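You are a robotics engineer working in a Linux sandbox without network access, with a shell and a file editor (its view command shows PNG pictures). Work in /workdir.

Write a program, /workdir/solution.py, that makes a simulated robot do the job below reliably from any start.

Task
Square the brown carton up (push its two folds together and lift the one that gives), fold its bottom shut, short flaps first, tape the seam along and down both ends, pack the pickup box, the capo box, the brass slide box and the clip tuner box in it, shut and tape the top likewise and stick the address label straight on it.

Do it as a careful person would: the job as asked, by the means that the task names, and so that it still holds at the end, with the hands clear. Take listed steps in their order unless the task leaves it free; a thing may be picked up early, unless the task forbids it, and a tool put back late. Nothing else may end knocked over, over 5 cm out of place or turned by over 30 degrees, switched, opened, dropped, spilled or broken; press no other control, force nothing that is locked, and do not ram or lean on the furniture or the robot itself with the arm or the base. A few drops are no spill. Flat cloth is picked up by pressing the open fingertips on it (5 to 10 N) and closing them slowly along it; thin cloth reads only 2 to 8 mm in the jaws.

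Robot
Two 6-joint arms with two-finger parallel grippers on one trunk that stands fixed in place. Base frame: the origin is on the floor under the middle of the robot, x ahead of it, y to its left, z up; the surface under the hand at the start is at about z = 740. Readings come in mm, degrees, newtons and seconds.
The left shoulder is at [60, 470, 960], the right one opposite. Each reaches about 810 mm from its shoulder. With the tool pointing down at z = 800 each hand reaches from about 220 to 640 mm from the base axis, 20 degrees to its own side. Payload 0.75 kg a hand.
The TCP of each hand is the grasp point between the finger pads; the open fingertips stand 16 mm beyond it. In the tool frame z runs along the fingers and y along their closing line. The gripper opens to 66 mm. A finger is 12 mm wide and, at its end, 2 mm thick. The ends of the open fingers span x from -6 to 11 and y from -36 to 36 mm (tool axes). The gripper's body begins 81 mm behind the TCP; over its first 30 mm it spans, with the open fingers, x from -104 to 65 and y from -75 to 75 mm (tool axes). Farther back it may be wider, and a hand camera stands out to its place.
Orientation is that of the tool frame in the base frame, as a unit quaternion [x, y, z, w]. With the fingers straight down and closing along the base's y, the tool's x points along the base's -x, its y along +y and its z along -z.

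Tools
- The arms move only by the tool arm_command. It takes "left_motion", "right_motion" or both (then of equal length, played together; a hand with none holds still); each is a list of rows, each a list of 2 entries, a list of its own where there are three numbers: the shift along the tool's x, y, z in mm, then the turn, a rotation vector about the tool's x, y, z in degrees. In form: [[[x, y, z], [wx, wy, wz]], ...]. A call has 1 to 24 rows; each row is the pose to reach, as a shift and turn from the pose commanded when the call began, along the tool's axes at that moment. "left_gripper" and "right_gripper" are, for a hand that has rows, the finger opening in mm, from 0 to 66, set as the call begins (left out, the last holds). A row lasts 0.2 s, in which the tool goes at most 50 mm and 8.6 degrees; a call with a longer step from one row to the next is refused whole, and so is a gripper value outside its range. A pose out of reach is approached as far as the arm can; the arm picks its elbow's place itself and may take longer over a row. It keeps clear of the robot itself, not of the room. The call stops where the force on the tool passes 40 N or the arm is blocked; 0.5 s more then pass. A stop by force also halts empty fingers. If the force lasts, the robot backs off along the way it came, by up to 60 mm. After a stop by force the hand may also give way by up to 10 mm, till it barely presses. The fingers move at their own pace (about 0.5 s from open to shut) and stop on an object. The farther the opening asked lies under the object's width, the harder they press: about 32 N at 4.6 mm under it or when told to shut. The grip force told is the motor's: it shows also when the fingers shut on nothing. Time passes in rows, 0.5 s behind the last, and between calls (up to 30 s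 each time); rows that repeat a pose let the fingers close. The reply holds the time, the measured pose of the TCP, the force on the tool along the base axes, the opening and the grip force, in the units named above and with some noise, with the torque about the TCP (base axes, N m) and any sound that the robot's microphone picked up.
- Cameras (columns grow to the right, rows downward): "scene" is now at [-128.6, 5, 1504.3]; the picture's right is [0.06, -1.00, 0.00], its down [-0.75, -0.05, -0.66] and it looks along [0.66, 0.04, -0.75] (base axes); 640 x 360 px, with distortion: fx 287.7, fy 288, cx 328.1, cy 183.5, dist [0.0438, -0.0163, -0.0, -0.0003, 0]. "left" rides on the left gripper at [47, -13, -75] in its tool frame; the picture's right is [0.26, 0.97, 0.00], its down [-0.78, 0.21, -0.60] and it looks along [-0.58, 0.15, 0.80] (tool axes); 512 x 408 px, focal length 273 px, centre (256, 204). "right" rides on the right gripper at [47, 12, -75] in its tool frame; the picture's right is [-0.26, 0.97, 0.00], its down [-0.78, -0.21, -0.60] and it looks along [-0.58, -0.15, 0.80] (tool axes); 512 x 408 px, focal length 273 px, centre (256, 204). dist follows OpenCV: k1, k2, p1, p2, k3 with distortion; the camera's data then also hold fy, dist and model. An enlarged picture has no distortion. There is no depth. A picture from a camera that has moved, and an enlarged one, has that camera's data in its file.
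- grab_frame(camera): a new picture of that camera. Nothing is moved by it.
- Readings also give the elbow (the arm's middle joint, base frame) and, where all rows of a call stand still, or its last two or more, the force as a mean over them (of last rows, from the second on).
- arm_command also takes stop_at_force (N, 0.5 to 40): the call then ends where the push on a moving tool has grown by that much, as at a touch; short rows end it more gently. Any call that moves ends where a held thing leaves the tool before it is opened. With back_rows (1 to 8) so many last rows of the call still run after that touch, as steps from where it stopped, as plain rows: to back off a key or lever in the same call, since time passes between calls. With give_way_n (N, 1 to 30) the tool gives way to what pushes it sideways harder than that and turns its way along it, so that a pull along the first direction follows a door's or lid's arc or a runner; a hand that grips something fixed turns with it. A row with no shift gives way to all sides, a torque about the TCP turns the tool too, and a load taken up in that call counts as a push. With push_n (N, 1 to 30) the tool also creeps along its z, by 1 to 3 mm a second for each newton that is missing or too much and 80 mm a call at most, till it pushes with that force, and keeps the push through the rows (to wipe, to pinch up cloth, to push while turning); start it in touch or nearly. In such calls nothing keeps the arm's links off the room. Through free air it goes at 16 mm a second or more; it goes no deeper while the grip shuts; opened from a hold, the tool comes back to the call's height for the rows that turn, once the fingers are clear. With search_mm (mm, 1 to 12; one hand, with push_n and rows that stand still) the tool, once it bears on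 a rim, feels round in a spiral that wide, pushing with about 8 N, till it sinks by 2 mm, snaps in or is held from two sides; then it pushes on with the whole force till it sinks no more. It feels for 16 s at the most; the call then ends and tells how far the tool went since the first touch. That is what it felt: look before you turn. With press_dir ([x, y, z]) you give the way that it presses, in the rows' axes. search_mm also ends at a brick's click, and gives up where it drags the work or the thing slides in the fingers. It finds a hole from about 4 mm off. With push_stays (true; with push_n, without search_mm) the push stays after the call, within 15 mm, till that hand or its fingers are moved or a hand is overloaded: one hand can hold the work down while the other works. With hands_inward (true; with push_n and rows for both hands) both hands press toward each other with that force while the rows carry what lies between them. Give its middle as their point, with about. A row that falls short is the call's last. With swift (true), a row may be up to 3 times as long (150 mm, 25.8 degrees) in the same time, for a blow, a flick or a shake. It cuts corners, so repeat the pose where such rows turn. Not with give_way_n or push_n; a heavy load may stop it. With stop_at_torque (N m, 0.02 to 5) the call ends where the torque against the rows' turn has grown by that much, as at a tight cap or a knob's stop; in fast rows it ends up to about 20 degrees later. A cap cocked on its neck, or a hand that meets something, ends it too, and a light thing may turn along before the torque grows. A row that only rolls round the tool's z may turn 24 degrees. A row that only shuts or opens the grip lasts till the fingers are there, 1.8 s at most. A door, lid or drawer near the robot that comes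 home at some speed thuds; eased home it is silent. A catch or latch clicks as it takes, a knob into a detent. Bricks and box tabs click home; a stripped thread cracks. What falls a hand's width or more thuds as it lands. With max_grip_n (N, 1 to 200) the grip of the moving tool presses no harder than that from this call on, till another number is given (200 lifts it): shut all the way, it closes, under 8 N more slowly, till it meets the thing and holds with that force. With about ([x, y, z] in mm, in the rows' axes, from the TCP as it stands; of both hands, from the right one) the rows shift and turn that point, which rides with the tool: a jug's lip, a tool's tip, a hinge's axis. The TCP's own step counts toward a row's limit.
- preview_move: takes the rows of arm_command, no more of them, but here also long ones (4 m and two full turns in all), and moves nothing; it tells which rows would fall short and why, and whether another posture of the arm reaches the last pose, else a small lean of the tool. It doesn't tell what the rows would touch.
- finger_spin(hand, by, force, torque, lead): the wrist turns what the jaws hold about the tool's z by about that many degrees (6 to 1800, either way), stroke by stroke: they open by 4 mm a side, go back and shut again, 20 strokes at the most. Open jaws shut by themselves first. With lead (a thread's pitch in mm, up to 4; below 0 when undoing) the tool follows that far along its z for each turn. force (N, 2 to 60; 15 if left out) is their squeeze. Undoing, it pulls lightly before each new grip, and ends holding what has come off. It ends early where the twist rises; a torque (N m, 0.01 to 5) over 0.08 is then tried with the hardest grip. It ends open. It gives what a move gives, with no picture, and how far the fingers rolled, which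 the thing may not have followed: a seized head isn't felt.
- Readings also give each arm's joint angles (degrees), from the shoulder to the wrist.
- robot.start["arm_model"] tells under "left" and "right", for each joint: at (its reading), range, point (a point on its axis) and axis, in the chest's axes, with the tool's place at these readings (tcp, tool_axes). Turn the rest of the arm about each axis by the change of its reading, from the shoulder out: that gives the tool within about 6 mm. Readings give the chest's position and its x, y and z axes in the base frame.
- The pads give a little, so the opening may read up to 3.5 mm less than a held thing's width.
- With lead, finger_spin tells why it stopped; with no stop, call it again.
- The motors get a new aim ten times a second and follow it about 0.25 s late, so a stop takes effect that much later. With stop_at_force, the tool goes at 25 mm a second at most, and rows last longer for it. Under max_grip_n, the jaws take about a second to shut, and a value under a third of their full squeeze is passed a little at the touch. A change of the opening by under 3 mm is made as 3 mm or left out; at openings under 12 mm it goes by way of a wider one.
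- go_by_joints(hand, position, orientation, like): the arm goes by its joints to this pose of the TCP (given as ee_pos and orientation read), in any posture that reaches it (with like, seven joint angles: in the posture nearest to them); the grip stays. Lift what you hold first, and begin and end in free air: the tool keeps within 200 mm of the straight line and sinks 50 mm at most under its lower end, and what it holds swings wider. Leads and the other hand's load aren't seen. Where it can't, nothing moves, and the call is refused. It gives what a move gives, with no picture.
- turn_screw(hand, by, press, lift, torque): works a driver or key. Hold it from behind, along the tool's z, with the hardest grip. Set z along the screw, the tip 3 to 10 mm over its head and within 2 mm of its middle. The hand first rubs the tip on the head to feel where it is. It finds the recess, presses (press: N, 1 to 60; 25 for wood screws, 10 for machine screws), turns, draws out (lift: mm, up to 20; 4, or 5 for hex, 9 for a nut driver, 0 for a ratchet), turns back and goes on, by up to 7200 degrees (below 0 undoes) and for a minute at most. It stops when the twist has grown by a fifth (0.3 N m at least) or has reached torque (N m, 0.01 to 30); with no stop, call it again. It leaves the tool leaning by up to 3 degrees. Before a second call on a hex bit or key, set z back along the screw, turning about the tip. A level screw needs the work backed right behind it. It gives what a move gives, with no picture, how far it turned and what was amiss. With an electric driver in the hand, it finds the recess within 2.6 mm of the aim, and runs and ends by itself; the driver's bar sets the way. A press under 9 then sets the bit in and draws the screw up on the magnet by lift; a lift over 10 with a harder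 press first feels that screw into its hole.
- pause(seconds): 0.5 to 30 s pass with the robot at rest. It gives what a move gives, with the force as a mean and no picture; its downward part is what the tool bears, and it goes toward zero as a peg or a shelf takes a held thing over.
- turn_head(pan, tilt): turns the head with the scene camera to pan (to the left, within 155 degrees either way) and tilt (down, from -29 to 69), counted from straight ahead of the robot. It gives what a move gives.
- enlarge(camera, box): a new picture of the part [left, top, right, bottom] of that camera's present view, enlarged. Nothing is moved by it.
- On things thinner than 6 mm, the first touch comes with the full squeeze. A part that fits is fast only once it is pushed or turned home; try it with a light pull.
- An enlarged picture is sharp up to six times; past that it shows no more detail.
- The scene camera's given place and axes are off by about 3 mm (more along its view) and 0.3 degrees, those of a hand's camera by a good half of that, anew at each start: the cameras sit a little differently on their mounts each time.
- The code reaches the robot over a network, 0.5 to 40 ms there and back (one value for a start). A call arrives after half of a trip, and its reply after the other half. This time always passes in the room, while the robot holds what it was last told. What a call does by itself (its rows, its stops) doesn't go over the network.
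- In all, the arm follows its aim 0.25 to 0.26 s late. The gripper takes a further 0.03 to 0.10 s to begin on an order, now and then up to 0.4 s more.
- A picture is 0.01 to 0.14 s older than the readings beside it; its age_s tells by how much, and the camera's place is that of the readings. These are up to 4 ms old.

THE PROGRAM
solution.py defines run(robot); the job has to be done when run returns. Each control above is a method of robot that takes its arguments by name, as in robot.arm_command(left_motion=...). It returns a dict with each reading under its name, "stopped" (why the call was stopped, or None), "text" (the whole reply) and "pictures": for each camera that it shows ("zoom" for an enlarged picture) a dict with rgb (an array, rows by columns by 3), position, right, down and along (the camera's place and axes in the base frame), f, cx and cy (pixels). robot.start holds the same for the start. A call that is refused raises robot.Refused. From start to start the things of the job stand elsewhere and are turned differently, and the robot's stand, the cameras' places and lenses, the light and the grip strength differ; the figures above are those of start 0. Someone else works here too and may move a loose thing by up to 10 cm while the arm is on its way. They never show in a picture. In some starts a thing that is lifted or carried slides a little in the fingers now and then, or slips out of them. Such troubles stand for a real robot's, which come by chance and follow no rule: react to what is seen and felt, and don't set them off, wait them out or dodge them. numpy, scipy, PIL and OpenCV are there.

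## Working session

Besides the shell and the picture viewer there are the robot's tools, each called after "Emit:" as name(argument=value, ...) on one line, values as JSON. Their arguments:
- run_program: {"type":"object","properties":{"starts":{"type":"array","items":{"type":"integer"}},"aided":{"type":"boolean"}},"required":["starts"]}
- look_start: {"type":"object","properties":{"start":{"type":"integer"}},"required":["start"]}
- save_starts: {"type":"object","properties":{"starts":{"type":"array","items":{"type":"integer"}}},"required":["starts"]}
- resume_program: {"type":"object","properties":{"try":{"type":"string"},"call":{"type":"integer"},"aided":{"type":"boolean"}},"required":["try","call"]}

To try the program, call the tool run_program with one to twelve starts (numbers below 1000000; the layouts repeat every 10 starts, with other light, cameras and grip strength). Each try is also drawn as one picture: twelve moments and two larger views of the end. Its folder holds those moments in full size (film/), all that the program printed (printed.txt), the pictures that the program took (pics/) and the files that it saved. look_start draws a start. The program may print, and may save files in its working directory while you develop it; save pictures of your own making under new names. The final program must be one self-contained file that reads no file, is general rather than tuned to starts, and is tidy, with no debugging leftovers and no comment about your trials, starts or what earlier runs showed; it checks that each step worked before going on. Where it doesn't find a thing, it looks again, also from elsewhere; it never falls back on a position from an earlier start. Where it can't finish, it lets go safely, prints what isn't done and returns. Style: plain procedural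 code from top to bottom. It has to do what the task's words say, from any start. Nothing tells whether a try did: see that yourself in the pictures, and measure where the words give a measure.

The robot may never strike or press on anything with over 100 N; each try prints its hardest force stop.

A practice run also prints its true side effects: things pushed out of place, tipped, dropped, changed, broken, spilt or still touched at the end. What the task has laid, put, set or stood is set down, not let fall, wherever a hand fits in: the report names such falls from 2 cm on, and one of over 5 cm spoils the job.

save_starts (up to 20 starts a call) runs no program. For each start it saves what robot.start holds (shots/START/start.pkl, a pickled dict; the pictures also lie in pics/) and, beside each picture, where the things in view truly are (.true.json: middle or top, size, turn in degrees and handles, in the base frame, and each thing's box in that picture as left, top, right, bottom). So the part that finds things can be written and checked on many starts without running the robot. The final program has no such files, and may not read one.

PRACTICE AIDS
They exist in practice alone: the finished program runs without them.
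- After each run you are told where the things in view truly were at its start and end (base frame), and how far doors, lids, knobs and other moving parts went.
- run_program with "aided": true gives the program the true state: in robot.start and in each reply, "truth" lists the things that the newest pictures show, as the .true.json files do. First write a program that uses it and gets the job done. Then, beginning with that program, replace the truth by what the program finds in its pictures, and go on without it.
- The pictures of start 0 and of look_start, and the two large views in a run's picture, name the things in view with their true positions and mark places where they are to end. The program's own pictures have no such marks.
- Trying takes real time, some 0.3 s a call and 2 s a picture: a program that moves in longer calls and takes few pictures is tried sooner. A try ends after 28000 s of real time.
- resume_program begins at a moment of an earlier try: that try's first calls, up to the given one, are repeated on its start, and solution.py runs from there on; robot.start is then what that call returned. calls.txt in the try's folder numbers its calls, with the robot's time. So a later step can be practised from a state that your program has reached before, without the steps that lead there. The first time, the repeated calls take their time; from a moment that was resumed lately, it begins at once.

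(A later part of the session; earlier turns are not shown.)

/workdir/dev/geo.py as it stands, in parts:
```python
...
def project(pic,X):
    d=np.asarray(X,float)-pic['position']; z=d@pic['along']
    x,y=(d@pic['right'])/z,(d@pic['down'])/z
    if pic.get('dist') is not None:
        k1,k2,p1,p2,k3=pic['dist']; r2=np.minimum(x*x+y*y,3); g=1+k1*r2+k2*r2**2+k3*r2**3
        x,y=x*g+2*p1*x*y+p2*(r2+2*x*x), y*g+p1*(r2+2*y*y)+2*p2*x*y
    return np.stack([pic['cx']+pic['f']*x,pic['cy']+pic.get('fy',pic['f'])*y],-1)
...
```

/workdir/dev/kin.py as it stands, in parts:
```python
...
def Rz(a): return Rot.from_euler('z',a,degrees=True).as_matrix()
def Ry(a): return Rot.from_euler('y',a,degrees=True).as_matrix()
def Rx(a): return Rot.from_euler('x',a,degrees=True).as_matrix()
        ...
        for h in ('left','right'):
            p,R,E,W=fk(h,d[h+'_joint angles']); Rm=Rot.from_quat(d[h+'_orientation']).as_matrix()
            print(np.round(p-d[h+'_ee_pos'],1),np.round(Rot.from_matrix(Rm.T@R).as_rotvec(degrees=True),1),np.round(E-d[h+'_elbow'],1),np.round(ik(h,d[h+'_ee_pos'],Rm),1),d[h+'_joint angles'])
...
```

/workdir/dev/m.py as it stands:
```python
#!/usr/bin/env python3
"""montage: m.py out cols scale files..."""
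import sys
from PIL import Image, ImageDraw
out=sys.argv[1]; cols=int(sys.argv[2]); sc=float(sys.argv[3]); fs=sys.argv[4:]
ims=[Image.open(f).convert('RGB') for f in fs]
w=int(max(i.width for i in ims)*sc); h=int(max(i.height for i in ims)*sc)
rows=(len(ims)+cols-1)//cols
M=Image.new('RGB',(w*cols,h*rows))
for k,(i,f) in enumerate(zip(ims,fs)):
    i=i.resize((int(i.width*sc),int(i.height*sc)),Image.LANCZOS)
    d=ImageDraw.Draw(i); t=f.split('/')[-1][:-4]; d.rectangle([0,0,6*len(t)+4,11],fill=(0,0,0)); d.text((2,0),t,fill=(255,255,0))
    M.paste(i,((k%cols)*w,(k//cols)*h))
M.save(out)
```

```bash
cd /workdir; cat > dev/lib.py <<'EOF'
import sys, os, pickle, time
sys.path.insert(0,'/workdir/dev')
import numpy as np, cv2
from scipy.spatial.transform import Rotation as Rot
from geo import *
from kin import *
np.set_printoptions(precision=1,suppress=True,linewidth=160)
H=('left','right')
DOWN=np.diag([-1.,1,-1])
class G: pass
g=G()
def A(*a): return np.array(a,float)
def unit(v): v=np.asarray(v,float); return v/np.linalg.norm(v)
def tool(yaw=0,pitch=0,roll=0):
    """down, facing yaw; pitch>0 swings the fingers forward (along yaw)"""
    return Rz(yaw)@Ry(-pitch)@Rx(roll)@DOWN
def call(name,**kw):
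    g.n+=1
    r=getattr(g.robot,name)(**kw)
    if 'left_ee_pos' in r: g.r=r
    if 'truth' in r and r['pictures']: g.truth={t['name'].replace('brown carton ',''):t for t in r['truth']}
    return r
def meas(h): return np.array(g.r[h+'_ee_pos']),Rot.from_quat(g.r[h+'_orientation']).as_matrix()
def init(robot,state=None):
    g.robot=robot; g.r=robot.start; g.n=0; g.mem={}
    if 'truth' in robot.start: g.truth={t['name'].replace('brown carton ',''):t for t in robot.start['truth']}
    if state:
        d=pickle.load(open(state,'rb')); g.cmd=d['cmd']; g.n=d['n']; g.mem=d['mem']; g.r=d['r']
    else: g.cmd={h:meas(h) for h in H}
def ckpt(name):
    pickle.dump(dict(cmd=g.cmd,n=g.n,mem=g.mem,r={k:v for k,v in g.r.items() if k!='pictures'}),open(f'ck_{name}.pkl','wb')); print('CKPT',name,g.n)
def jgo(h,p,R,like=None):
    kw={} if like is None else dict(like=list(map(float,like)))
    r=call('go_by_joints',hand=h,position=list(map(float,p)),orientation=Rot.from_matrix(R).as_quat().tolist(),**kw)
    g.cmd[h]=(np.array(p,float),R); 
    if r['stopped']: print('jgo stopped',r['stopped']); g.cmd[h]=meas(h)
    return r
def move(left=None,right=None,lg=None,rg=None,step=40,turn=8,hold=0,**kw):
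    ways={h:([w] if isinstance(w,tuple) else list(w)) for h,w in (('left',left),('right',right)) if w is not None}
    for h,gr in (('left',lg),('right',rg)):
        if gr is not None and h not in ways: ways[h]=[g.cmd[h]]
    n=max(len(w) for w in ways.values())
    for h in ways: ways[h]=[g.cmd[h]]+ways[h]+[ways[h][-1]]*(n-len(ways[h]))
    rows={h:[] for h in ways}
    for i in range(n):
        k=1; seg={}
        for h,w in ways.items():
            (p0,R0),(p1,R1)=w[i],w[i+1]; p0=np.array(p0,float); p1=np.array(p1,float); rv=Rot.from_matrix(R0.T@R1).as_rotvec()
            seg[h]=(p0,R0,p1,rv); k=max(k,int(np.ceil(np.linalg.norm(p1-p0)/step)),int(np.ceil(np.degrees(np.linalg.norm(rv))/turn)))
        for h,(p0,R0,p1,rv) in seg.items():
            rows[h]+=[(p0+(p1-p0)*j/k,R0@Rot.from_rotvec(rv*j/k).as_matrix()) for j in range(1,k+1)]
    for h in rows: rows[h]+=[rows[h][-1]]*hold
    N=len(next(iter(rows.values())))
    for a in range(0,N,24):
        args=dict(kw)
        for h,rw in rows.items():
            p0,R0=g.cmd[h]
            args[h+'_motion']=[[(R0.T@(p-p0)).tolist(),Rot.from_matrix(R0.T@R).as_rotvec(degrees=True).tolist()] for p,R in rw[a:a+24]]
        if a==0:
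            if lg is not None: args['left_gripper']=lg
            if rg is not None: args['right_gripper']=rg
        r=call('arm_command',**args)
        for h,rw in rows.items(): g.cmd[h]=rw[a:a+24][-1]
        if r['stopped']:
            print('  STOP',r['stopped'])
            for h in rows: g.cmd[h]=meas(h)
            break
    extra=[k for k in r if not any(k.startswith(x) for x in ('left_','right_','chest','head','time_s','text','stopped','pictures','truth','left joints','right joints'))]
    for k in extra: print('  NOTE',k,':',r[k])
    return r
def settle(left=None,right=None,n=2,tol=1.0):
    for _ in range(n):
        w={}
        for h,t in (('left',left),('right',right)):
            if t is None: continue
            p,R=meas(h); e=t[0]-p; dR=t[1]@R.T
            if np.linalg.norm(e)>tol or Rot.from_matrix(dR).magnitude()>0.01: w[h]=(g.cmd[h][0]+e,dR@g.cmd[h][1])
        if not w: return
        move(**w)
def goto(left=None,right=None,n=2,**kw):
    r=move(left,right,**kw)
    if not r['stopped']: settle(*[None if w is None else (w if isinstance(w,tuple) else w[-1]) for w in (left,right)],n=n)
def rep(tag='',hs=H):
    s=f'[{g.n}] {tag}'
    for h in hs:
        p,R=meas(h); c,Rc=g.cmd[h]
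        s+=f" | {h[0]} p{p} e{p-c} r{Rot.from_matrix(R@Rc.T).as_rotvec(degrees=True)} F{np.array(g.r[h+'_force'])} gap{g.r[h+'_finger_gap']}"
    print(s)
def snap(cam='scene'): return call('grab_frame',camera=cam)['pictures'][cam]
def zoom(X,w=200,cam='scene',pic=None):
    if pic is None:
        if not hasattr(g,'scene'): g.scene=snap()
        pic=g.scene
    u=project(pic,X); hh,ww=pic['rgb'].shape[:2]; h=w*hh/ww
    u=np.clip(u,[w/2,h/2],[ww-w/2,hh-h/2])
    return call('enlarge',camera=cam,box=[int(u[0]-w/2),int(u[1]-h/2),int(u[0]+w/2),int(u[1]+h/2)])['pictures']['zoom']
def head(pan,tilt):
    call('turn_head',pan=pan,tilt=tilt); g.scene=snap(); return g.scene
def tru():
    t=g.truth; s=''
    for k,v in t.items():
        if 'now' in v: s+=f" {''.join(w[0] for w in k.split())}={v['now']:.0f}"
    c=t.get('brown carton')
    print('   T',s,'| carton',c and (c['centre'],c['yaw'],c['tilt']),'| inside',t.get('inside',{}).get('top'))
EOF
cat > solution.py <<'EOF'
import sys; sys.path.insert(0,'/workdir/dev')
from lib import *
def run(robot):
    init(robot)
    head(0,45)
    x=440; yl=255; yr=-155
    RL=tool(-90,20); RR=tool(90,20)
    tipL=lambda y,z,R=RL:(A(x,y,z)-16*R[:,2],R)
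    tipR=lambda y,z,R=RR:(A(x,y,z)-16*R[:,2],R)
    goto(tipL(yl+20,850),tipR(yr-20,850),lg=40,rg=40); rep('above')
    goto(tipL(yl+18,765),tipR(yr-18,765)); rep('low')
    zoom(A(x,yl,760),100); zoom(A(x,yr,760),100)
    for z in (755,750,745,740,735):
        move(*[(g.cmd[h][0]-[0,0,5],g.cmd[h][1]) for h in H],hold=2); rep('z')
    zoom(A(x,yl,760),100); zoom(A(x,yr,760),100)
    snap('left'); snap('right')
    ckpt('low')
EOF
```

```text
(no output)
```

Emit:
run_program(starts=[3], aided=true)

```text
start 3: the program ran to its end; ended at 14 s after 19 calls; force stops 0; side effects: parcel pickup is still touched; parcel capo is still touched; picture: runs/005_start3/film.png
truly, at the start (base frame, mm): brown carton middle [440.0, 135.0, 742.0], turned -90.0 degrees; pickup box middle [465.0, 320.0, 758.0], turned -2.0 degrees; brown carton inside top [395.0, 135.0, 828.0], turned -90.0 degrees; capo box middle [465.0, -218.0, 753.0], turned 2.0 degrees; brass slide box middle [353.0, 358.0, 757.0], turned -42.0 degrees; clip tuner box middle [340.0, -225.0, 755.0], turned 4.0 degrees; address label middle [475.0, 440.0, 815.0], turned -90.0 degrees; brown carton back bottom flap middle [346.0, -35.0, 752.0], turned to 0.0 degrees (shut 90.0, open 0.0); brown carton back wall middle [440.0, -35.0, 752.0], turned to 178.0 degrees (shut 90.0, open 0.0); label feeder middle [501.0, 440.0, 777.0], turned -90.0 degrees; brown carton left bottom flap middle [350.0, 170.0, 749.0], turned to 0.0 degrees (shut 90.0, open 0.0); brown carton left wall middle [440.0, 170.0, 749.0], turned to 2.0 degrees (shut 90.0, open 0.0); brown carton back top flap middle [534.0, -35.0, 752.0], turned to 0.0 degrees (shut 90.0, open 0.0); brown carton front bottom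 flap middle [346.0, 135.0, 742.0], turned to 0.0 degrees (shut 90.0, open 0.0); brown carton left top flap middle [530.0, 170.0, 749.0], turned to 0.0 degrees (shut 90.0, open 0.0); brown carton front top flap middle [534.0, 135.0, 742.0], turned to 0.0 degrees (shut 90.0, open 0.0)
truly, at the end (base frame, mm): brown carton middle [440.0, 135.0, 742.0], turned -90.0 degrees; pickup box middle [465.0, 320.0, 758.0], turned -2.0 degrees; brown carton inside top [395.0, 135.0, 828.0], turned -90.0 degrees; capo box middle [465.0, -218.0, 753.0], turned 2.0 degrees; brass slide box middle [353.0, 358.0, 757.0], turned -42.0 degrees; clip tuner box middle [340.0, -225.0, 755.0], turned 4.0 degrees; address label middle [475.0, 440.0, 815.0], turned -90.0 degrees; brown carton left wall middle [440.0, 170.0, 749.0], turned to 2.0 degrees (shut 90.0, open 0.0); brown carton right wall middle [440.0, -70.0, 745.0], turned to 2.0 degrees (shut 90.0, open 0.0); brown carton left top flap middle [530.0, 170.0, 749.0], turned to 0.0 degrees (shut 90.0, open 0.0); brown carton left bottom flap middle [350.0, 170.0, 749.0], turned to 0.0 degrees (shut 90.0, open 0.0); brown carton right top flap middle [530.0, -70.0, 745.0], turned to -0.0 degrees (shut 90.0, open 0.0); brown carton back wall middle [440.0, -35.0, 752.0], turned to 178.0 degrees (shut 90.0, open 0.0); brown carton front top flap middle [534.0, 135.0, 742.0], turned to 0.0 degrees (shut 90.0, open 0.0); brown carton front bottom flap middle [346.0, 135.0, 742.0], turned to 0.0 degrees (shut 90.0, open 0.0); brown carton back bottom flap middle [346.0, -35.0, 752.0], turned to 0.0 degrees (shut 90.0, open 0.0)
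truly, parts that move: brown carton back bottom flap turns from 90 (shut) to 0 (open) degrees: 0 at the start, 0 to 0 on the way, 0 at the end; brown carton back wall turns from 90 (shut) to 0 (open) degrees: 178 at the start, 178 to 178 on the way, 178 at the end; brown carton left bottom flap turns from 90 (shut) to 0 (open) degrees: 0 at the start, 0 to 0 on the way, 0 at the end; brown carton left wall turns from 90 (shut) to 0 (open) degrees: 2 at the start, 2 to 2 on the way, 2 at the end; brown carton back top flap turns from 90 (shut) to 0 (open) degrees: 0 at the start, 0 to 0 on the way, 0 at the end; brown carton front bottom flap turns from 90 (shut) to 0 (open) degrees: 0 at the start, 0 to 0 on the way, 0 at the end; brown carton left top flap turns from 90 (shut) to 0 (open) degrees: 0 at the start, 0 to 0 on the way, 0 at the end; brown carton front top flap turns from 90 (shut) to 0 (open) degrees: 0 at the start, 0 to 0 on the way, 0 at the end
[5] above | l p[440.9 280.2 865.3] e[-4.1 -0.8  1. ] r[ 0.2  0.3 -0.4] F[-6.4  1.1  1.2] gap40.0 | r p[ 439.6 -181.1  863. ] e[-0.7  4.7  4.2] r[0.7 0.  0.3] F[1.  2.1 1.2] gap40.0
[8] low | l p[439.9 278.3 778.2] e[4.8 0.8 4.6] r[-0.1 -0.4  0.2] F[ 2.5 -0.6  2.3] gap40.0 | r p[ 438.6 -177.   777.2] e[3.2 2.5 3.9] r[ 0.7 -0.4 -0.2] F[3.7 1.7 0.7] gap40.0
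[11] z | l p[439.  278.  774.1] e[3.9 0.5 5.5] r[-0.3 -0.3  0.1] F[-1.  -0.2  3.9] gap40.0 | r p[ 438.8 -177.4  775.3] e[3.4 2.1 7. ] r[ 0.5 -0.5 -0.4] F[2.4 0.6 3.5] gap40.0
[12] z | l p[438.3 275.  769.5] e[ 3.2 -2.5  5.9] r[-0.4 -0.6 -0.1] F[-1.5  0.4  5.6] gap39.8 | r p[ 438.9 -177.5  769.9] e[3.5 2.  6.6] r[ 0.6 -0.4 -0.4] F[1.7 0.4 3. ] gap40.0
[13] z | l p[438.2 272.5 766.5] e[ 3.1 -5.   7.9] r[-0.4 -0.8 -0.3] F[-2.  -0.6  6.4] gap40.0 | r p[ 438.6 -177.4  764.2] e[3.2 2.1 5.9] r[ 0.6 -0.4 -0.5] F[0.7 0.8 2.4] gap40.0
[14] z | l p[438.1 270.1 762.6] e[ 3.  -7.4  9. ] r[-0.6 -0.9 -0.4] F[-2.9 -1.1  8.9] gap40.0 | r p[ 437.7 -177.8  758.6] e[2.3 1.7 5.3] r[ 0.4 -0.3 -0.3] F[-1.6 -2.   5.7] gap40.0
[15] z | l p[437.9 268.  759.1] e[ 2.8 -9.5 10.5] r[-0.7 -1.  -0.8] F[-3.9 -1.6 10.3] gap39.8 | r p[ 438.  -177.7  758.5] e[ 2.6  1.8 10.2] r[ 0.7 -0.4 -0.2] F[-1.8 -4.7 13.1] gap40.5
CKPT low 19
```

```bash
cd /workdir; D=$(ls -d runs/* | tail -1); dev/m.py tmp/a.png 2 0.9 $D/pics/*_zoom.png $(ls $D/pics/*_left.png | tail -1) $(ls $D/pics/*_right.png | tail -1)
```

```text
(no output)
```

View /workdir/tmp/a.png

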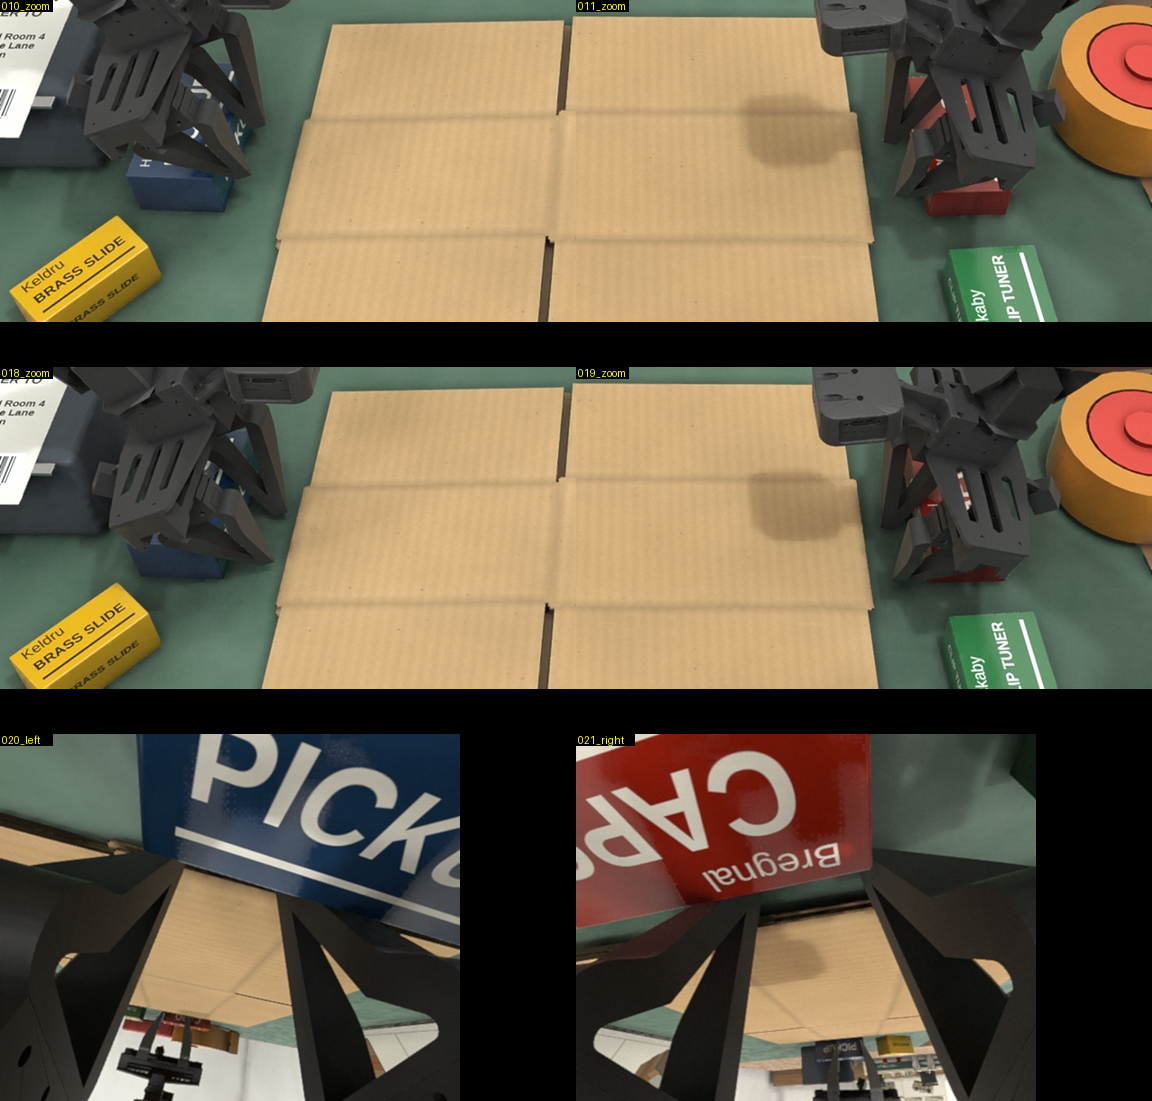

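```bash
cd /workdir; cat > solution.py <<'EOF'
import sys; sys.path.insert(0,'/workdir/dev')
from lib import *
def run(robot):
    init(robot,'/workdir/runs/005_start3/ck_low.pkl')
    g.scene=snap()
    x=440; yl=255; yr=-155
    sh=lambda h,d:(g.cmd[h][0]+d,g.cmd[h][1])
    move(sh('left',[0,-17,3]),sh('right',[0,14,6]),step=5,hold=2); rep('in')
    for i in range(3):
        move(right=sh('right',[0,4,0]),hold=2); rep('sq'); zoom(A(x,50,790),220); tru()
    p0,R=g.cmd['right']
    for th in (10,20,35,50,65,80,90):
        t=np.radians(th)
        move(right=(p0+[0,170*(1-np.cos(t)),170*np.sin(t)],R),step=10); rep(f'th{th}'); zoom(A(x,50,790),220); tru()
    ckpt('up')
    move(right=sh('right',[0,-100,0]),step=10); zoom(A(x,50,790),220); tru()
    call('pause',seconds=5); zoom(A(x,50,790),220); tru()
EOF
```

```text
(no output)
```

Emit:
resume_program(try="005_start3", call=19, aided=true)

```text
start 3: the program ran to its end; ended at 38 s after 26 calls; force stops 0; side effects: parcel pickup is still touched; picture: runs/006_start3/film.png
truly, at the start (base frame, mm): brown carton middle [440.0, 135.0, 742.0], turned -90.0 degrees; pickup box middle [465.0, 320.0, 758.0], turned -2.0 degrees; brown carton inside top [395.0, 135.0, 828.0], turned -90.0 degrees; capo box middle [465.0, -218.0, 753.0], turned 2.0 degrees; brass slide box middle [353.0, 358.0, 757.0], turned -42.0 degrees; clip tuner box middle [340.0, -225.0, 755.0], turned 4.0 degrees; address label middle [475.0, 440.0, 815.0], turned -90.0 degrees; brown carton back bottom flap middle [346.0, -35.0, 752.0], turned to 0.0 degrees (shut 90.0, open 0.0); brown carton back wall middle [440.0, -35.0, 752.0], turned to 178.0 degrees (shut 90.0, open 0.0); label feeder middle [501.0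, 440.0, 777.0], turned -90.0 degrees; brown carton left bottom flap middle [350.0, 170.0, 749.0], turned to 0.0 degrees (shut 90.0, open 0.0); brown carton left wall middle [440.0, 170.0, 749.0], turned to 2.0 degrees (shut 90.0, open 0.0); brown carton back top flap middle [534.0, -35.0, 752.0], turned to 0.0 degrees (shut 90.0, open 0.0); brown carton front bottom flap middle [346.0, 135.0, 742.0], turned to 0.0 degrees (shut 90.0, open 0.0); brown carton left top flap middle [530.0, 170.0, 749.0], turned to 0.0 degrees (shut 90.0, open 0.0); brown carton front top flap middle [534.0, 135.0, 742.0], turned to 0.0 degrees (shut 90.0, open 0.0)
truly, at the end (base frame, mm): brown carton middle [486.0, 165.0, 742.0], turned -85.0 degrees; pickup box middle [467.0, 348.0, 758.0], turned 5.0 degrees; brown carton inside top [442.0, 161.0, 829.0], turned -85.0 degrees; capo box middle [465.0, -218.0, 753.0], turned 2.0 degrees; brass slide box middle [353.0, 358.0, 757.0], turned -42.0 degrees; clip tuner box middle [340.0, -225.0, 755.0], turned 4.0 degrees; address label middle [475.0, 440.0, 815.0], turned -90.0 degrees; brown carton left wall middle [483.0, 200.0, 749.0], turned to 2.0 degrees (shut 90.0, open 0.0); brown carton left bottom flap middle [393.0, 192.0, 748.0], turned to 0.4 degrees (shut 90.0, open 0.0); brown carton left top flap middle [572.0, 208.0, 748.0], turned to 0.4 degrees (shut 90.0, open 0.0); brown carton front bottom flap middle [393.0, 156.0, 742.0], turned to -0.0 degrees (shut 90.0, open 0.0); label feeder middle [501.0, 440.0, 777.0], turned -90.0 degrees; brown carton front top flap middle [579.0, 174.0, 742.0], turned to -0.0 degrees (shut 90.0, open 0.0); red tape gun middle [464.0, -356.0, 769.0], turned 10.0 degrees; brown carton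 right wall middle [505.0, -39.0, 745.0], turned to 2.0 degrees (shut 90.0, open 0.0); brown carton right bottom flap middle [415.0, -47.0, 745.0], turned to -0.1 degrees (shut 90.0, open 0.0)
truly, parts that move: brown carton back bottom flap turns from 90 (shut) to 0 (open) degrees: 0 at the start, 0 to 0 on the way, 0 at the end; brown carton back wall turns from 90 (shut) to 0 (open) degrees: 178 at the start, 177.8 to 178 on the way, 177.8 at the end; brown carton left bottom flap turns from 90 (shut) to 0 (open) degrees: 0 at the start, 0 to 0.4 on the way, 0.4 at the end; brown carton left wall turns from 90 (shut) to 0 (open) degrees: 2 at the start, 2 to 2.2 on the way, 2 at the end; brown carton back top flap turns from 90 (shut) to 0 (open) degrees: 0 at the start, 0 to 0 on the way, 0 at the end; brown carton front bottom flap turns from 90 (shut) to 0 (open) degrees: 0 at the start, 0 to 0.1 on the way, -0 at the end; brown carton left top flap turns from 90 (shut) to 0 (open) degrees: 0 at the start, 0 to 0.4 on the way, 0.4 at the end; brown carton front top flap turns from 90 (shut) to 0 (open) degrees: 0 at the start, 0 to 0 on the way, -0 at the end
th20 | l p[436.1 262.9 754.2] e[1.  2.4 2.6] r[ 0.1 -0.1  0. ] F[-4.8  2.8  4.1] gap39.8 | r p[ 437.3 -158.6  800.1] e[  1.9 -15.3 -12.3] r[-1.   1.6 -1.5] F[-0.3 -5.6 -4.7] gap40.0
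   T  lw=2 rw=2 ltf=0 bw=178 lbf=0 rbf=-0 rtf=-0 ftf=-0 bbf=0 | carton ([439.0, 137.0, 754.0], -90.0, 6) | inside [394.0, 146.0, 840.0]
[32] th35 | l p[438.3 267.  754. ] e[3.2 6.5 2.4] r[ 0.3 -0.2  0.4] F[-3.9  6.1  6. ] gap39.8 | r p[ 445.4 -147.5  838.8] e[ 10.  -24.7 -13. ] r[-1.7  1.3 -2.2] F[-1.3 -9.2 -3.4] gap40.0
   T  lw=2 rw=2 ltf=0 lbf=0 bw=178 rbf=-0 rtf=-0 ftf=-0 fbf=0 | carton ([443.0, 143.0, 765.0], -90.0, 11) | inside [398.0, 160.0, 850.0]
[34] th50 | l p[443.7 276.7 754. ] e[ 8.6 16.2  2.4] r[ 0.6 -0.4  1.6] F[-2.2  9.7  5.7] gap39.8 | r p[ 456.1 -128.4  874.8] e[ 20.7 -35.6  -9.7] r[-2.2  0.6 -2.8] F[ -4.  -17.1   0.2] gap40.2
   T  lw=2 rw=2 ltf=0 lbf=0 bw=178 rbf=-0 rtf=-0 ftf=-0 fbf=0 | carton ([450.0, 156.0, 776.0], -89.0, 16) | inside [405.0, 179.0, 859.0]
[36] th65 | l p[449.  287.3 754. ] e[13.9 26.8  2.4] r[ 0.6 -0.5  3.1] F[-1.9 14.8  8. ] gap39.8 | r p[ 474.4 -105.3  911.3] e[ 39.  -49.9   2.9] r[-2.  -0.9 -4.5] F[ -8.1 -26.6   5.1] gap40.0
   T  lw=2 rw=2 ltf=0 lbf=0 rbf=-0 bw=178 rtf=-0 ftf=-0 fbf=0 | carton ([460.0, 170.0, 787.0], -87.0, 22) | inside [413.0, 200.0, 867.0]
  STOP stopped in row 5 (right hand): the arm was blocked (hand on something outside); the commanded pose is now the measured one
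  NOTE stops so far : 1
[38] th80 | l p[450.3 292.1 754.4] e[15.2 31.6  2.8] r[ 0.8 -0.4  3.6] F[-5.1  2.1  1.5] gap39.8 | r p[ 495.  -100.6  917.7] e[0. 0. 0.] r[0. 0. 0.] F[11.7  5.9  1. ] gap40.0
   T  lw=2 rw=2 ltf=0 lbf=0 rbf=-0 bw=178 rtf=-0 ftf=-0 | carton ([467.0, 173.0, 788.0], -84.0, 23) | inside [419.0, 202.0, 868.0]
  STOP stopped in row 12 (right hand): the arm was blocked (hand on something outside); the commanded pose is now the measured one
  NOTE stops so far : 2
[40] th90 | l p[449.2 293.5 754.5] e[14.1 33.   2.9] r[ 1.1 -0.3  2.7] F[-2.6  1.2  0.8] gap39.8 | r p[514.9 -89.1 938. ] e[0. 0. 0.] r[0. 0. 0.] F[11.8  6.9  2.3] gap39.8
   T  lw=2 rw=2 lbf=0 rbf=-0 bw=178 rtf=-0 ltf=0 fbf=0 | carton ([487.0, 179.0, 794.0], -83.0, 26) | inside [439.0, 212.0, 872.0]
CKPT up 41
  NOTE stops so far : 2
   T  lw=2 lbf=0 ltf=0 fbf=-0 ftf=-0 rw=2 rbf=-0 | carton ([486.0, 165.0, 742.0], -85.0, 0) | inside [442.0, 161.0, 829.0]
   T  lw=2 lbf=0 ltf=0 fbf=-0 ftf=-0 rw=2 rbf=-0 | carton ([486.0, 165.0, 742.0], -85.0, 0) | inside [442.0, 161.0, 829.0]
```

```bash
cd /workdir; D=$(ls -d runs/* | tail -1); dev/m.py tmp/a.png 3 0.7 $D/pics/*_zoom.png
```

```text
(no output)
```

View /workdir/tmp/a.png

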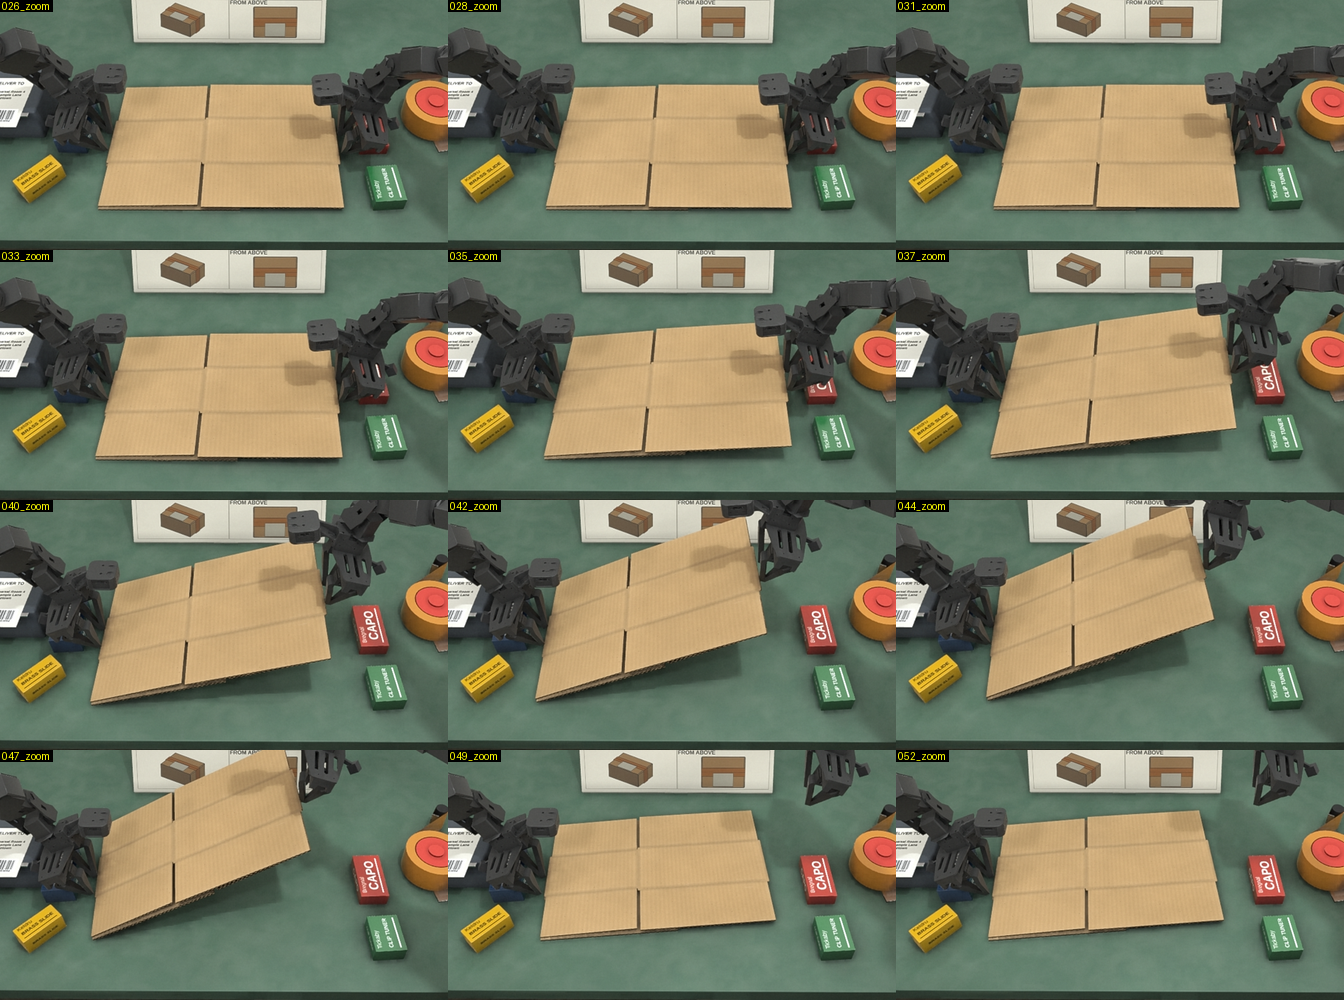

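```bash
cd /workdir; cat > solution.py <<'EOF'
import sys; sys.path.insert(0,'/workdir/dev')
from lib import *
def run(robot):
    init(robot)
    jgo('left',[300,450,1100],DOWN)
    pic=head(-5,35)
    P=A(330,-30,1150); v=unit(P-pic['position']); z=A(0,1,0); z=unit(z-v*(z@v))
    for name,y,gap in (('a',v,0),('b',np.cross(v,z),0),('c',np.cross(v,z),66),('d',-np.cross(v,z),30)):
        R=np.column_stack([np.cross(y,z),y,z])
        try: jgo('right',P,R)
        except robot.Refused as e: print(name,e); continue
        move(rg=gap,hold=4); rep(name,['right'])
        p,Rm=meas('right'); zz=zoom(p-Rm[:,2]*90,160)
        pickle.dump((zz,p,Rm),open(f'f_{name}.pkl','wb')); snap('right')
EOF
```

```text
(no output)
```

Emit:
run_program(starts=[3])

```text
start 3: the program ran to its end; ended at 18 s after 19 calls; force stops 0; side effects: none; picture: runs/007_start3/film.png
truly, at the start (base frame, mm): brown carton middle [440.0, 135.0, 742.0], turned -90.0 degrees; pickup box middle [465.0, 320.0, 758.0], turned -2.0 degrees; brown carton inside top [395.0, 135.0, 828.0], turned -90.0 degrees; capo box middle [465.0, -218.0, 753.0], turned 2.0 degrees; brass slide box middle [353.0, 358.0, 757.0], turned -42.0 degrees; clip tuner box middle [340.0, -225.0, 755.0], turned 4.0 degrees; address label middle [475.0, 440.0, 815.0], turned -90.0 degrees; brown carton back bottom flap middle [346.0, -35.0, 752.0], turned to 0.0 degrees (shut 90.0, open 0.0); brown carton back wall middle [440.0, -35.0, 752.0], turned to 178.0 degrees (shut 90.0, open 0.0); label feeder middle [501.0, 440.0, 777.0], turned -90.0 degrees; brown carton left bottom flap middle [350.0, 170.0, 749.0], turned to 0.0 degrees (shut 90.0, open 0.0); brown carton left wall middle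 [440.0, 170.0, 749.0], turned to 2.0 degrees (shut 90.0, open 0.0); brown carton back top flap middle [534.0, -35.0, 752.0], turned to 0.0 degrees (shut 90.0, open 0.0); brown carton front bottom flap middle [346.0, 135.0, 742.0], turned to 0.0 degrees (shut 90.0, open 0.0); brown carton left top flap middle [530.0, 170.0, 749.0], turned to 0.0 degrees (shut 90.0, open 0.0); brown carton front top flap middle [534.0, 135.0, 742.0], turned to 0.0 degrees (shut 90.0, open 0.0)
truly, at the end (base frame, mm): brown carton middle [440.0, 135.0, 742.0], turned -90.0 degrees; pickup box middle [465.0, 320.0, 758.0], turned -2.0 degrees; brown carton inside top [395.0, 135.0, 828.0], turned -90.0 degrees; capo box middle [465.0, -218.0, 753.0], turned 2.0 degrees; brass slide box middle [353.0, 358.0, 757.0], turned -42.0 degrees; clip tuner box middle [340.0, -225.0, 755.0], turned 4.0 degrees; address label middle [475.0, 440.0, 815.0], turned -90.0 degrees; label feeder middle [501.0, 440.0, 777.0], turned -90.0 degrees; brown carton back bottom flap middle [346.0, -35.0, 752.0], turned to 0.0 degrees (shut 90.0, open 0.0); brown carton back wall middle [440.0, -35.0, 752.0], turned to 178.0 degrees (shut 90.0, open 0.0); brown carton front bottom flap middle [346.0, 135.0, 742.0], turned to 0.0 degrees (shut 90.0, open 0.0); brown carton left bottom flap middle [350.0, 170.0, 749.0], turned to 0.0 degrees (shut 90.0, open 0.0); brown carton back top flap middle [534.0, -35.0, 752.0], turned to 0.0 degrees (shut 90.0, open 0.0); brown carton left wall middle [440.0, 170.0, 749.0], turned to 2.0 degrees (shut 90.0, open 0.0)
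truly, parts that move: brown carton back bottom flap turns from 90 (shut) to 0 (open) degrees: 0 at the start, 0 to 0 on the way, 0 at the end; brown carton back wall turns from 90 (shut) to 0 (open) degrees: 178 at the start, 178 to 178 on the way, 178 at the end; brown carton left bottom flap turns from 90 (shut) to 0 (open) degrees: 0 at the start, 0 to 0 on the way, 0 at the end; brown carton left wall turns from 90 (shut) to 0 (open) degrees: 2 at the start, 2 to 2 on the way, 2 at the end; brown carton back top flap turns from 90 (shut) to 0 (open) degrees: 0 at the start, 0 to 0 on the way, 0 at the end; brown carton front bottom flap turns from 90 (shut) to 0 (open) degrees: 0 at the start, 0 to 0 on the way, 0 at the end; brown carton left top flap turns from 90 (shut) to 0 (open) degrees: 0 at the start, 0 to 0 on the way, 0 at the end; brown carton front top flap turns from 90 (shut) to 0 (open) degrees: 0 at the start, 0 to 0 on the way, 0 at the end
[5] a | r p[ 330.7  -25.8 1134.5] e[  0.7   4.2 -15.5] r[-1.4  0.7  0.3] F[ 4.2  5.3 -0.8] gap0.0
[9] b | r p[ 330.4  -26.5 1134.2] e[  0.4   3.5 -15.8] r[-1.5  1.3  0.2] F[3.4 3.4 0.2] gap0.0
[13] c | r p[ 330.4  -26.6 1133.7] e[  0.4   3.4 -16.3] r[-1.7  1.3  0.3] F[-0.5 -0.3 -1.3] gap65.9
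[17] d | r p[ 331.   -26.7 1134. ] e[  1.    3.3 -16. ] r[-1.6  1.5  0.2] F[ 2.1  3.2 -1.6] gap30.1
```

```bash
cd /workdir; D=$(ls -d runs/* | tail -1); python3 -c "
import sys,glob; sys.path.insert(0,'dev')
from geo import *
from PIL import Image
ims=[]
for f in sorted(glob.glob('$D/f_*.pkl')):
    zz,p,R=pickle.load(open(f,'rb'))
    ax=0 if f.endswith('a.pkl') else 1
    zs=np.arange(-240,40,0.4); ws=np.arange(-120,120,0.4)
    W,Z=np.meshgrid(ws,zs,indexing='ij')
    u=project(zz,p+W[...,None]*R[:,ax]+Z[...,None]*R[:,2]).astype(np.float32)
    im=cv2.remap(zz['rgb'],u[...,0],u[...,1],cv2.INTER_CUBIC)
    im=(255*(im/255.)**0.6).astype(np.uint8)
    for k in range(-240,40,20): im[::5,int((k+240)/0.4)]=(255,0,0) if k==0 else (0,0,255)
    for k in range(-120,120,20): im[int((k+120)/0.4),::5]=(255,0,0) if k==0 else (0,0,255)
    ims.append(im)
while len(ims)<4: ims.append(ims[0]*0)
Image.fromarray(np.vstack([np.hstack(ims[:2]),np.hstack(ims[2:])])).save('tmp/a.png')
"
```

```text
(no output)
```

View /workdir/tmp/a.png

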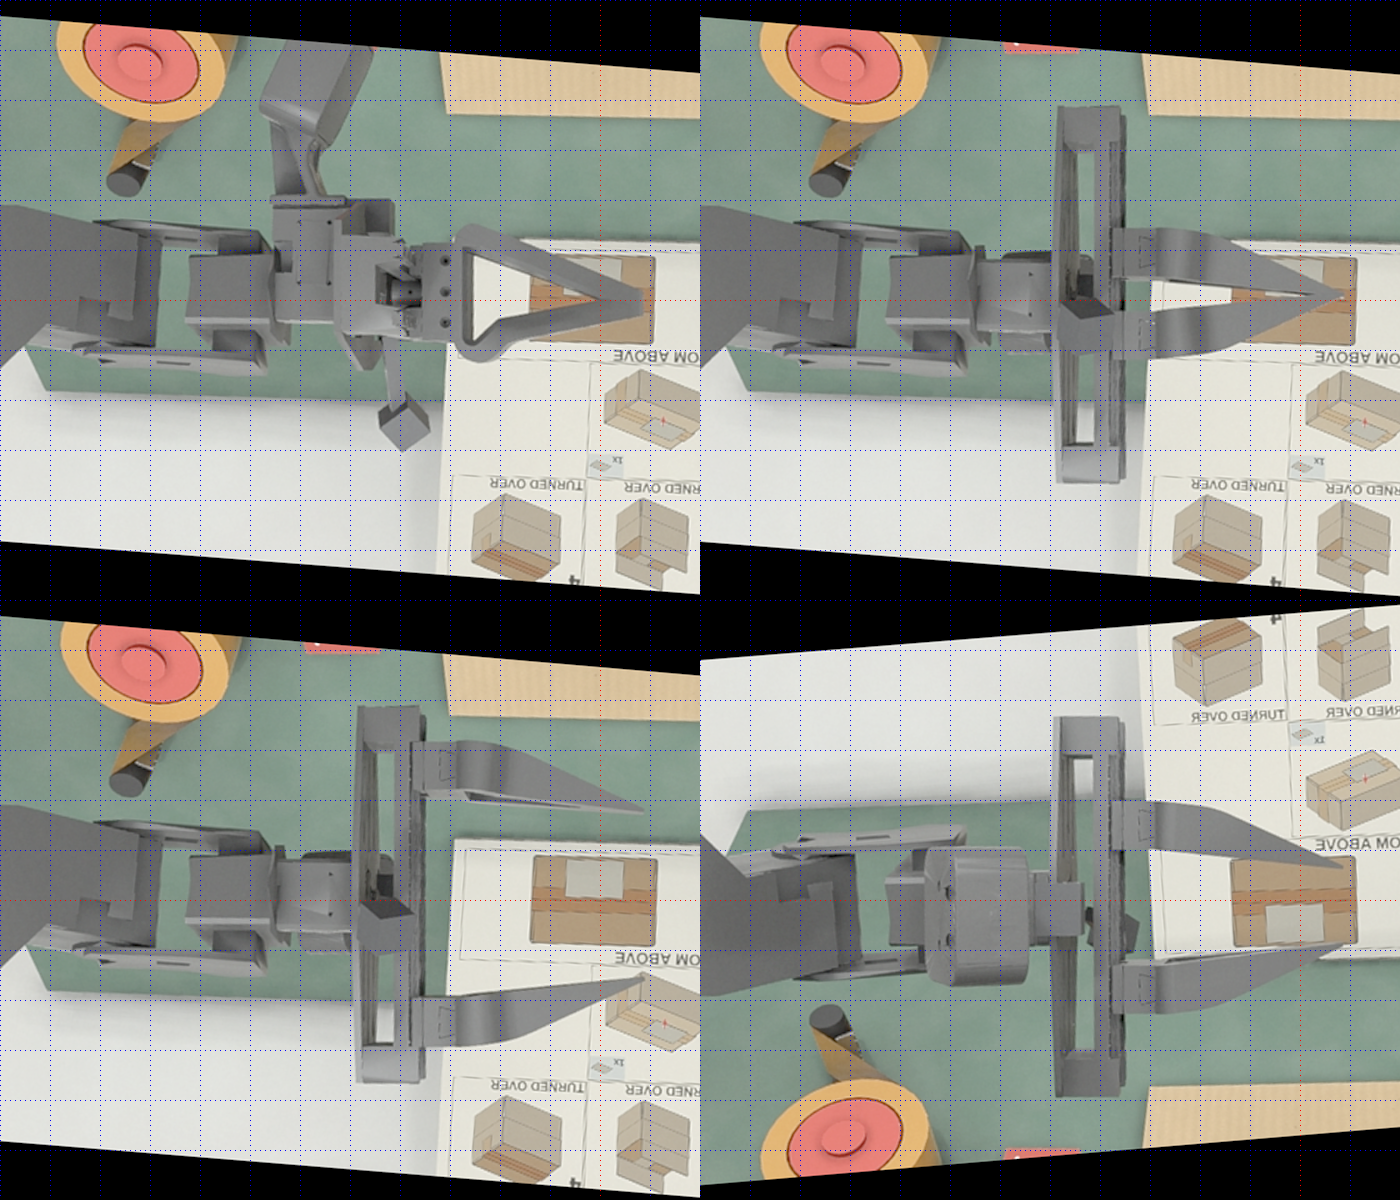

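```bash
cd /workdir; python3 - <<'EOF'
s=open('dev/lib.py').read()
s=s.replace("""        for h,rw in rows.items(): g.cmd[h]=rw[a:a+24][-1]
""","""        for h,rw in rows.items(): g.cmd[h]=rw[a:a+24][-1]
        if not r['stopped'] and 'push_n' not in kw:
            with open('log.pkl','ab') as f: pickle.dump((g.n,dict(g.cmd),{k:v for k,v in r.items() if k not in('pictures','text')}),f)
""")
s=s.replace("'left joints','right joints'","'left joints','right joints','stops so'")
s=s.replace("class G: pass","""import builtins
def print(*a):
    with open('out.txt','a') as f: builtins.print(*a,file=f)
class G: pass""")
open('dev/lib.py','w').write(s)
EOF
cat > dev/o.sh <<'EOF'
#!/bin/bash
# o.sh [cols scale pattern]: print last run's out.txt and montage its pictures
cd /workdir; D=$(ls -d runs/* | sort -V | tail -1); echo $D; cat $D/out.txt 2>/dev/null
[ -n "$1" ] && dev/m.py tmp/a.png $1 $2 $(ls $D/pics/*${3:-zoom}*.png | sort -V)
exit 0
EOF
chmod +x dev/o.sh
cat > solution.py <<'EOF'
import sys; sys.path.insert(0,'/workdir/dev')
from lib import *
def run(robot):
    init(robot)
    head(0,45)
    x=440; yl=255; yr=-155
    sh=lambda h,d:(g.cmd[h][0]+d,g.cmd[h][1])
    RL=tool(-90,8); RR=tool(90,3)
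    tipL=lambda y,z,R=RL:(A(x,y,z)-16*R[:,2],R)
    tipR=lambda y,z,R=RR:(A(x,y,z)-16*R[:,2],R)
    goto(tipL(yl+15,850),tipR(yr-15,850),lg=40,rg=40); rep('above')
    goto(tipL(yl+13,765),tipR(yr-13,765)); rep('low')
    goto(tipL(yl+11,741),tipR(yr-11,742)); rep('lower')
    ckpt('low')
    for F in (8,15,22,30):
        r=move(g.cmd['left'],g.cmd['right'],hold=15,push_n=F,hands_inward=True); rep(f'F{F}'); print(r['text'].split('\n')[0]); zoom(A(x,50,790),220); tru()
    for i in range(3):
        r=move(g.cmd['left'],sh('right',[0,0,15]),step=3,hold=10,push_n=30,hands_inward=True); rep(f'F{F}'); print(r['text'].split('\n')[0]); zoom(A(x,50,790),220); tru()
EOF
```

```text
(no output)
```

Emit:
run_program(starts=[3], aided=true)

```text
start 3: the program ran to its end; ended at 28 s after 25 calls; force stops 2, the hardest at 40 N; side effects: parcel is still touched; parcel back is still touched; parcel left is still touched; picture: runs/008_start3/film.png
truly, at the start (base frame, mm): brown carton middle [440.0, 135.0, 742.0], turned -90.0 degrees; pickup box middle [465.0, 320.0, 758.0], turned -2.0 degrees; brown carton inside top [395.0, 135.0, 828.0], turned -90.0 degrees; capo box middle [465.0, -218.0, 753.0], turned 2.0 degrees; brass slide box middle [353.0, 358.0, 757.0], turned -42.0 degrees; clip tuner box middle [340.0, -225.0, 755.0], turned 4.0 degrees; address label middle [475.0, 440.0, 815.0], turned -90.0 degrees; brown carton back bottom flap middle [346.0, -35.0, 752.0], turned to 0.0 degrees (shut 90.0, open 0.0); brown carton back wall middle [440.0, -35.0, 752.0], turned to 178.0 degrees (shut 90.0, open 0.0); label feeder middle [501.0, 440.0, 777.0], turned -90.0 degrees; brown carton left bottom flap middle [350.0, 170.0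, 749.0], turned to 0.0 degrees (shut 90.0, open 0.0); brown carton left wall middle [440.0, 170.0, 749.0], turned to 2.0 degrees (shut 90.0, open 0.0); brown carton back top flap middle [534.0, -35.0, 752.0], turned to 0.0 degrees (shut 90.0, open 0.0); brown carton front bottom flap middle [346.0, 135.0, 742.0], turned to 0.0 degrees (shut 90.0, open 0.0); brown carton left top flap middle [530.0, 170.0, 749.0], turned to 0.0 degrees (shut 90.0, open 0.0); brown carton front top flap middle [534.0, 135.0, 742.0], turned to 0.0 degrees (shut 90.0, open 0.0)
truly, at the end (base frame, mm): brown carton middle [497.0, 142.0, 742.0], turned -83.0 degrees; pickup box middle [465.0, 323.0, 758.0], turned -1.0 degrees; brown carton inside top [453.0, 137.0, 829.0], turned -83.0 degrees; capo box middle [465.0, -218.0, 753.0], turned 2.0 degrees; brass slide box middle [353.0, 358.0, 757.0], turned -42.0 degrees; clip tuner box middle [340.0, -225.0, 755.0], turned 4.0 degrees; address label middle [475.0, 440.0, 815.0], turned -90.0 degrees; brown carton left wall middle [493.0, 177.0, 749.0], turned to 2.1 degrees (shut 90.0, open 0.0); brown carton right wall middle [520.0, -62.0, 746.0], turned to 2.1 degrees (shut 90.0, open 0.0); brown carton left top flap middle [582.0, 187.0, 749.0], turned to -0.0 degrees (shut 90.0, open 0.0); brown carton back wall middle [516.0, -27.0, 753.0], turned to 177.9 degrees (shut 90.0, open 0.0); brown carton right bottom flap middle [431.0, -72.0, 747.0], turned to -0.0 degrees (shut 90.0, open 0.0); brown carton front top flap middle [590.0, 153.0, 742.0], turned to 0.3 degrees (shut 90.0, open 0.0); brown carton left bottom flap middle [404.0, 167.0, 749.0], turned to 0.0 degrees (shut 90.0, open 0.0); brown carton back top flap middle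 [609.0, -16.0, 753.0], turned to 0.0 degrees (shut 90.0, open 0.0); brown carton back bottom flap middle [423.0, -37.0, 753.0], turned to 0.0 degrees (shut 90.0, open 0.0)
truly, parts that move: brown carton back bottom flap turns from 90 (shut) to 0 (open) degrees: 0 at the start, 0 to 0 on the way, 0 at the end; brown carton back wall turns from 90 (shut) to 0 (open) degrees: 178 at the start, 177.9 to 178 on the way, 177.9 at the end; brown carton left bottom flap turns from 90 (shut) to 0 (open) degrees: 0 at the start, 0 to 0 on the way, 0 at the end; brown carton left wall turns from 90 (shut) to 0 (open) degrees: 2 at the start, 2 to 2.1 on the way, 2.1 at the end; brown carton back top flap turns from 90 (shut) to 0 (open) degrees: 0 at the start, 0 to 0 on the way, 0 at the end; brown carton front bottom flap turns from 90 (shut) to 0 (open) degrees: 0 at the start, 0 to 0 on the way, 0 at the end; brown carton left top flap turns from 90 (shut) to 0 (open) degrees: 0 at the start, 0 to 0 on the way, -0 at the end; brown carton front top flap turns from 90 (shut) to 0 (open) degrees: 0 at the start, 0 to 0.3 on the way, 0.3 at the end
```

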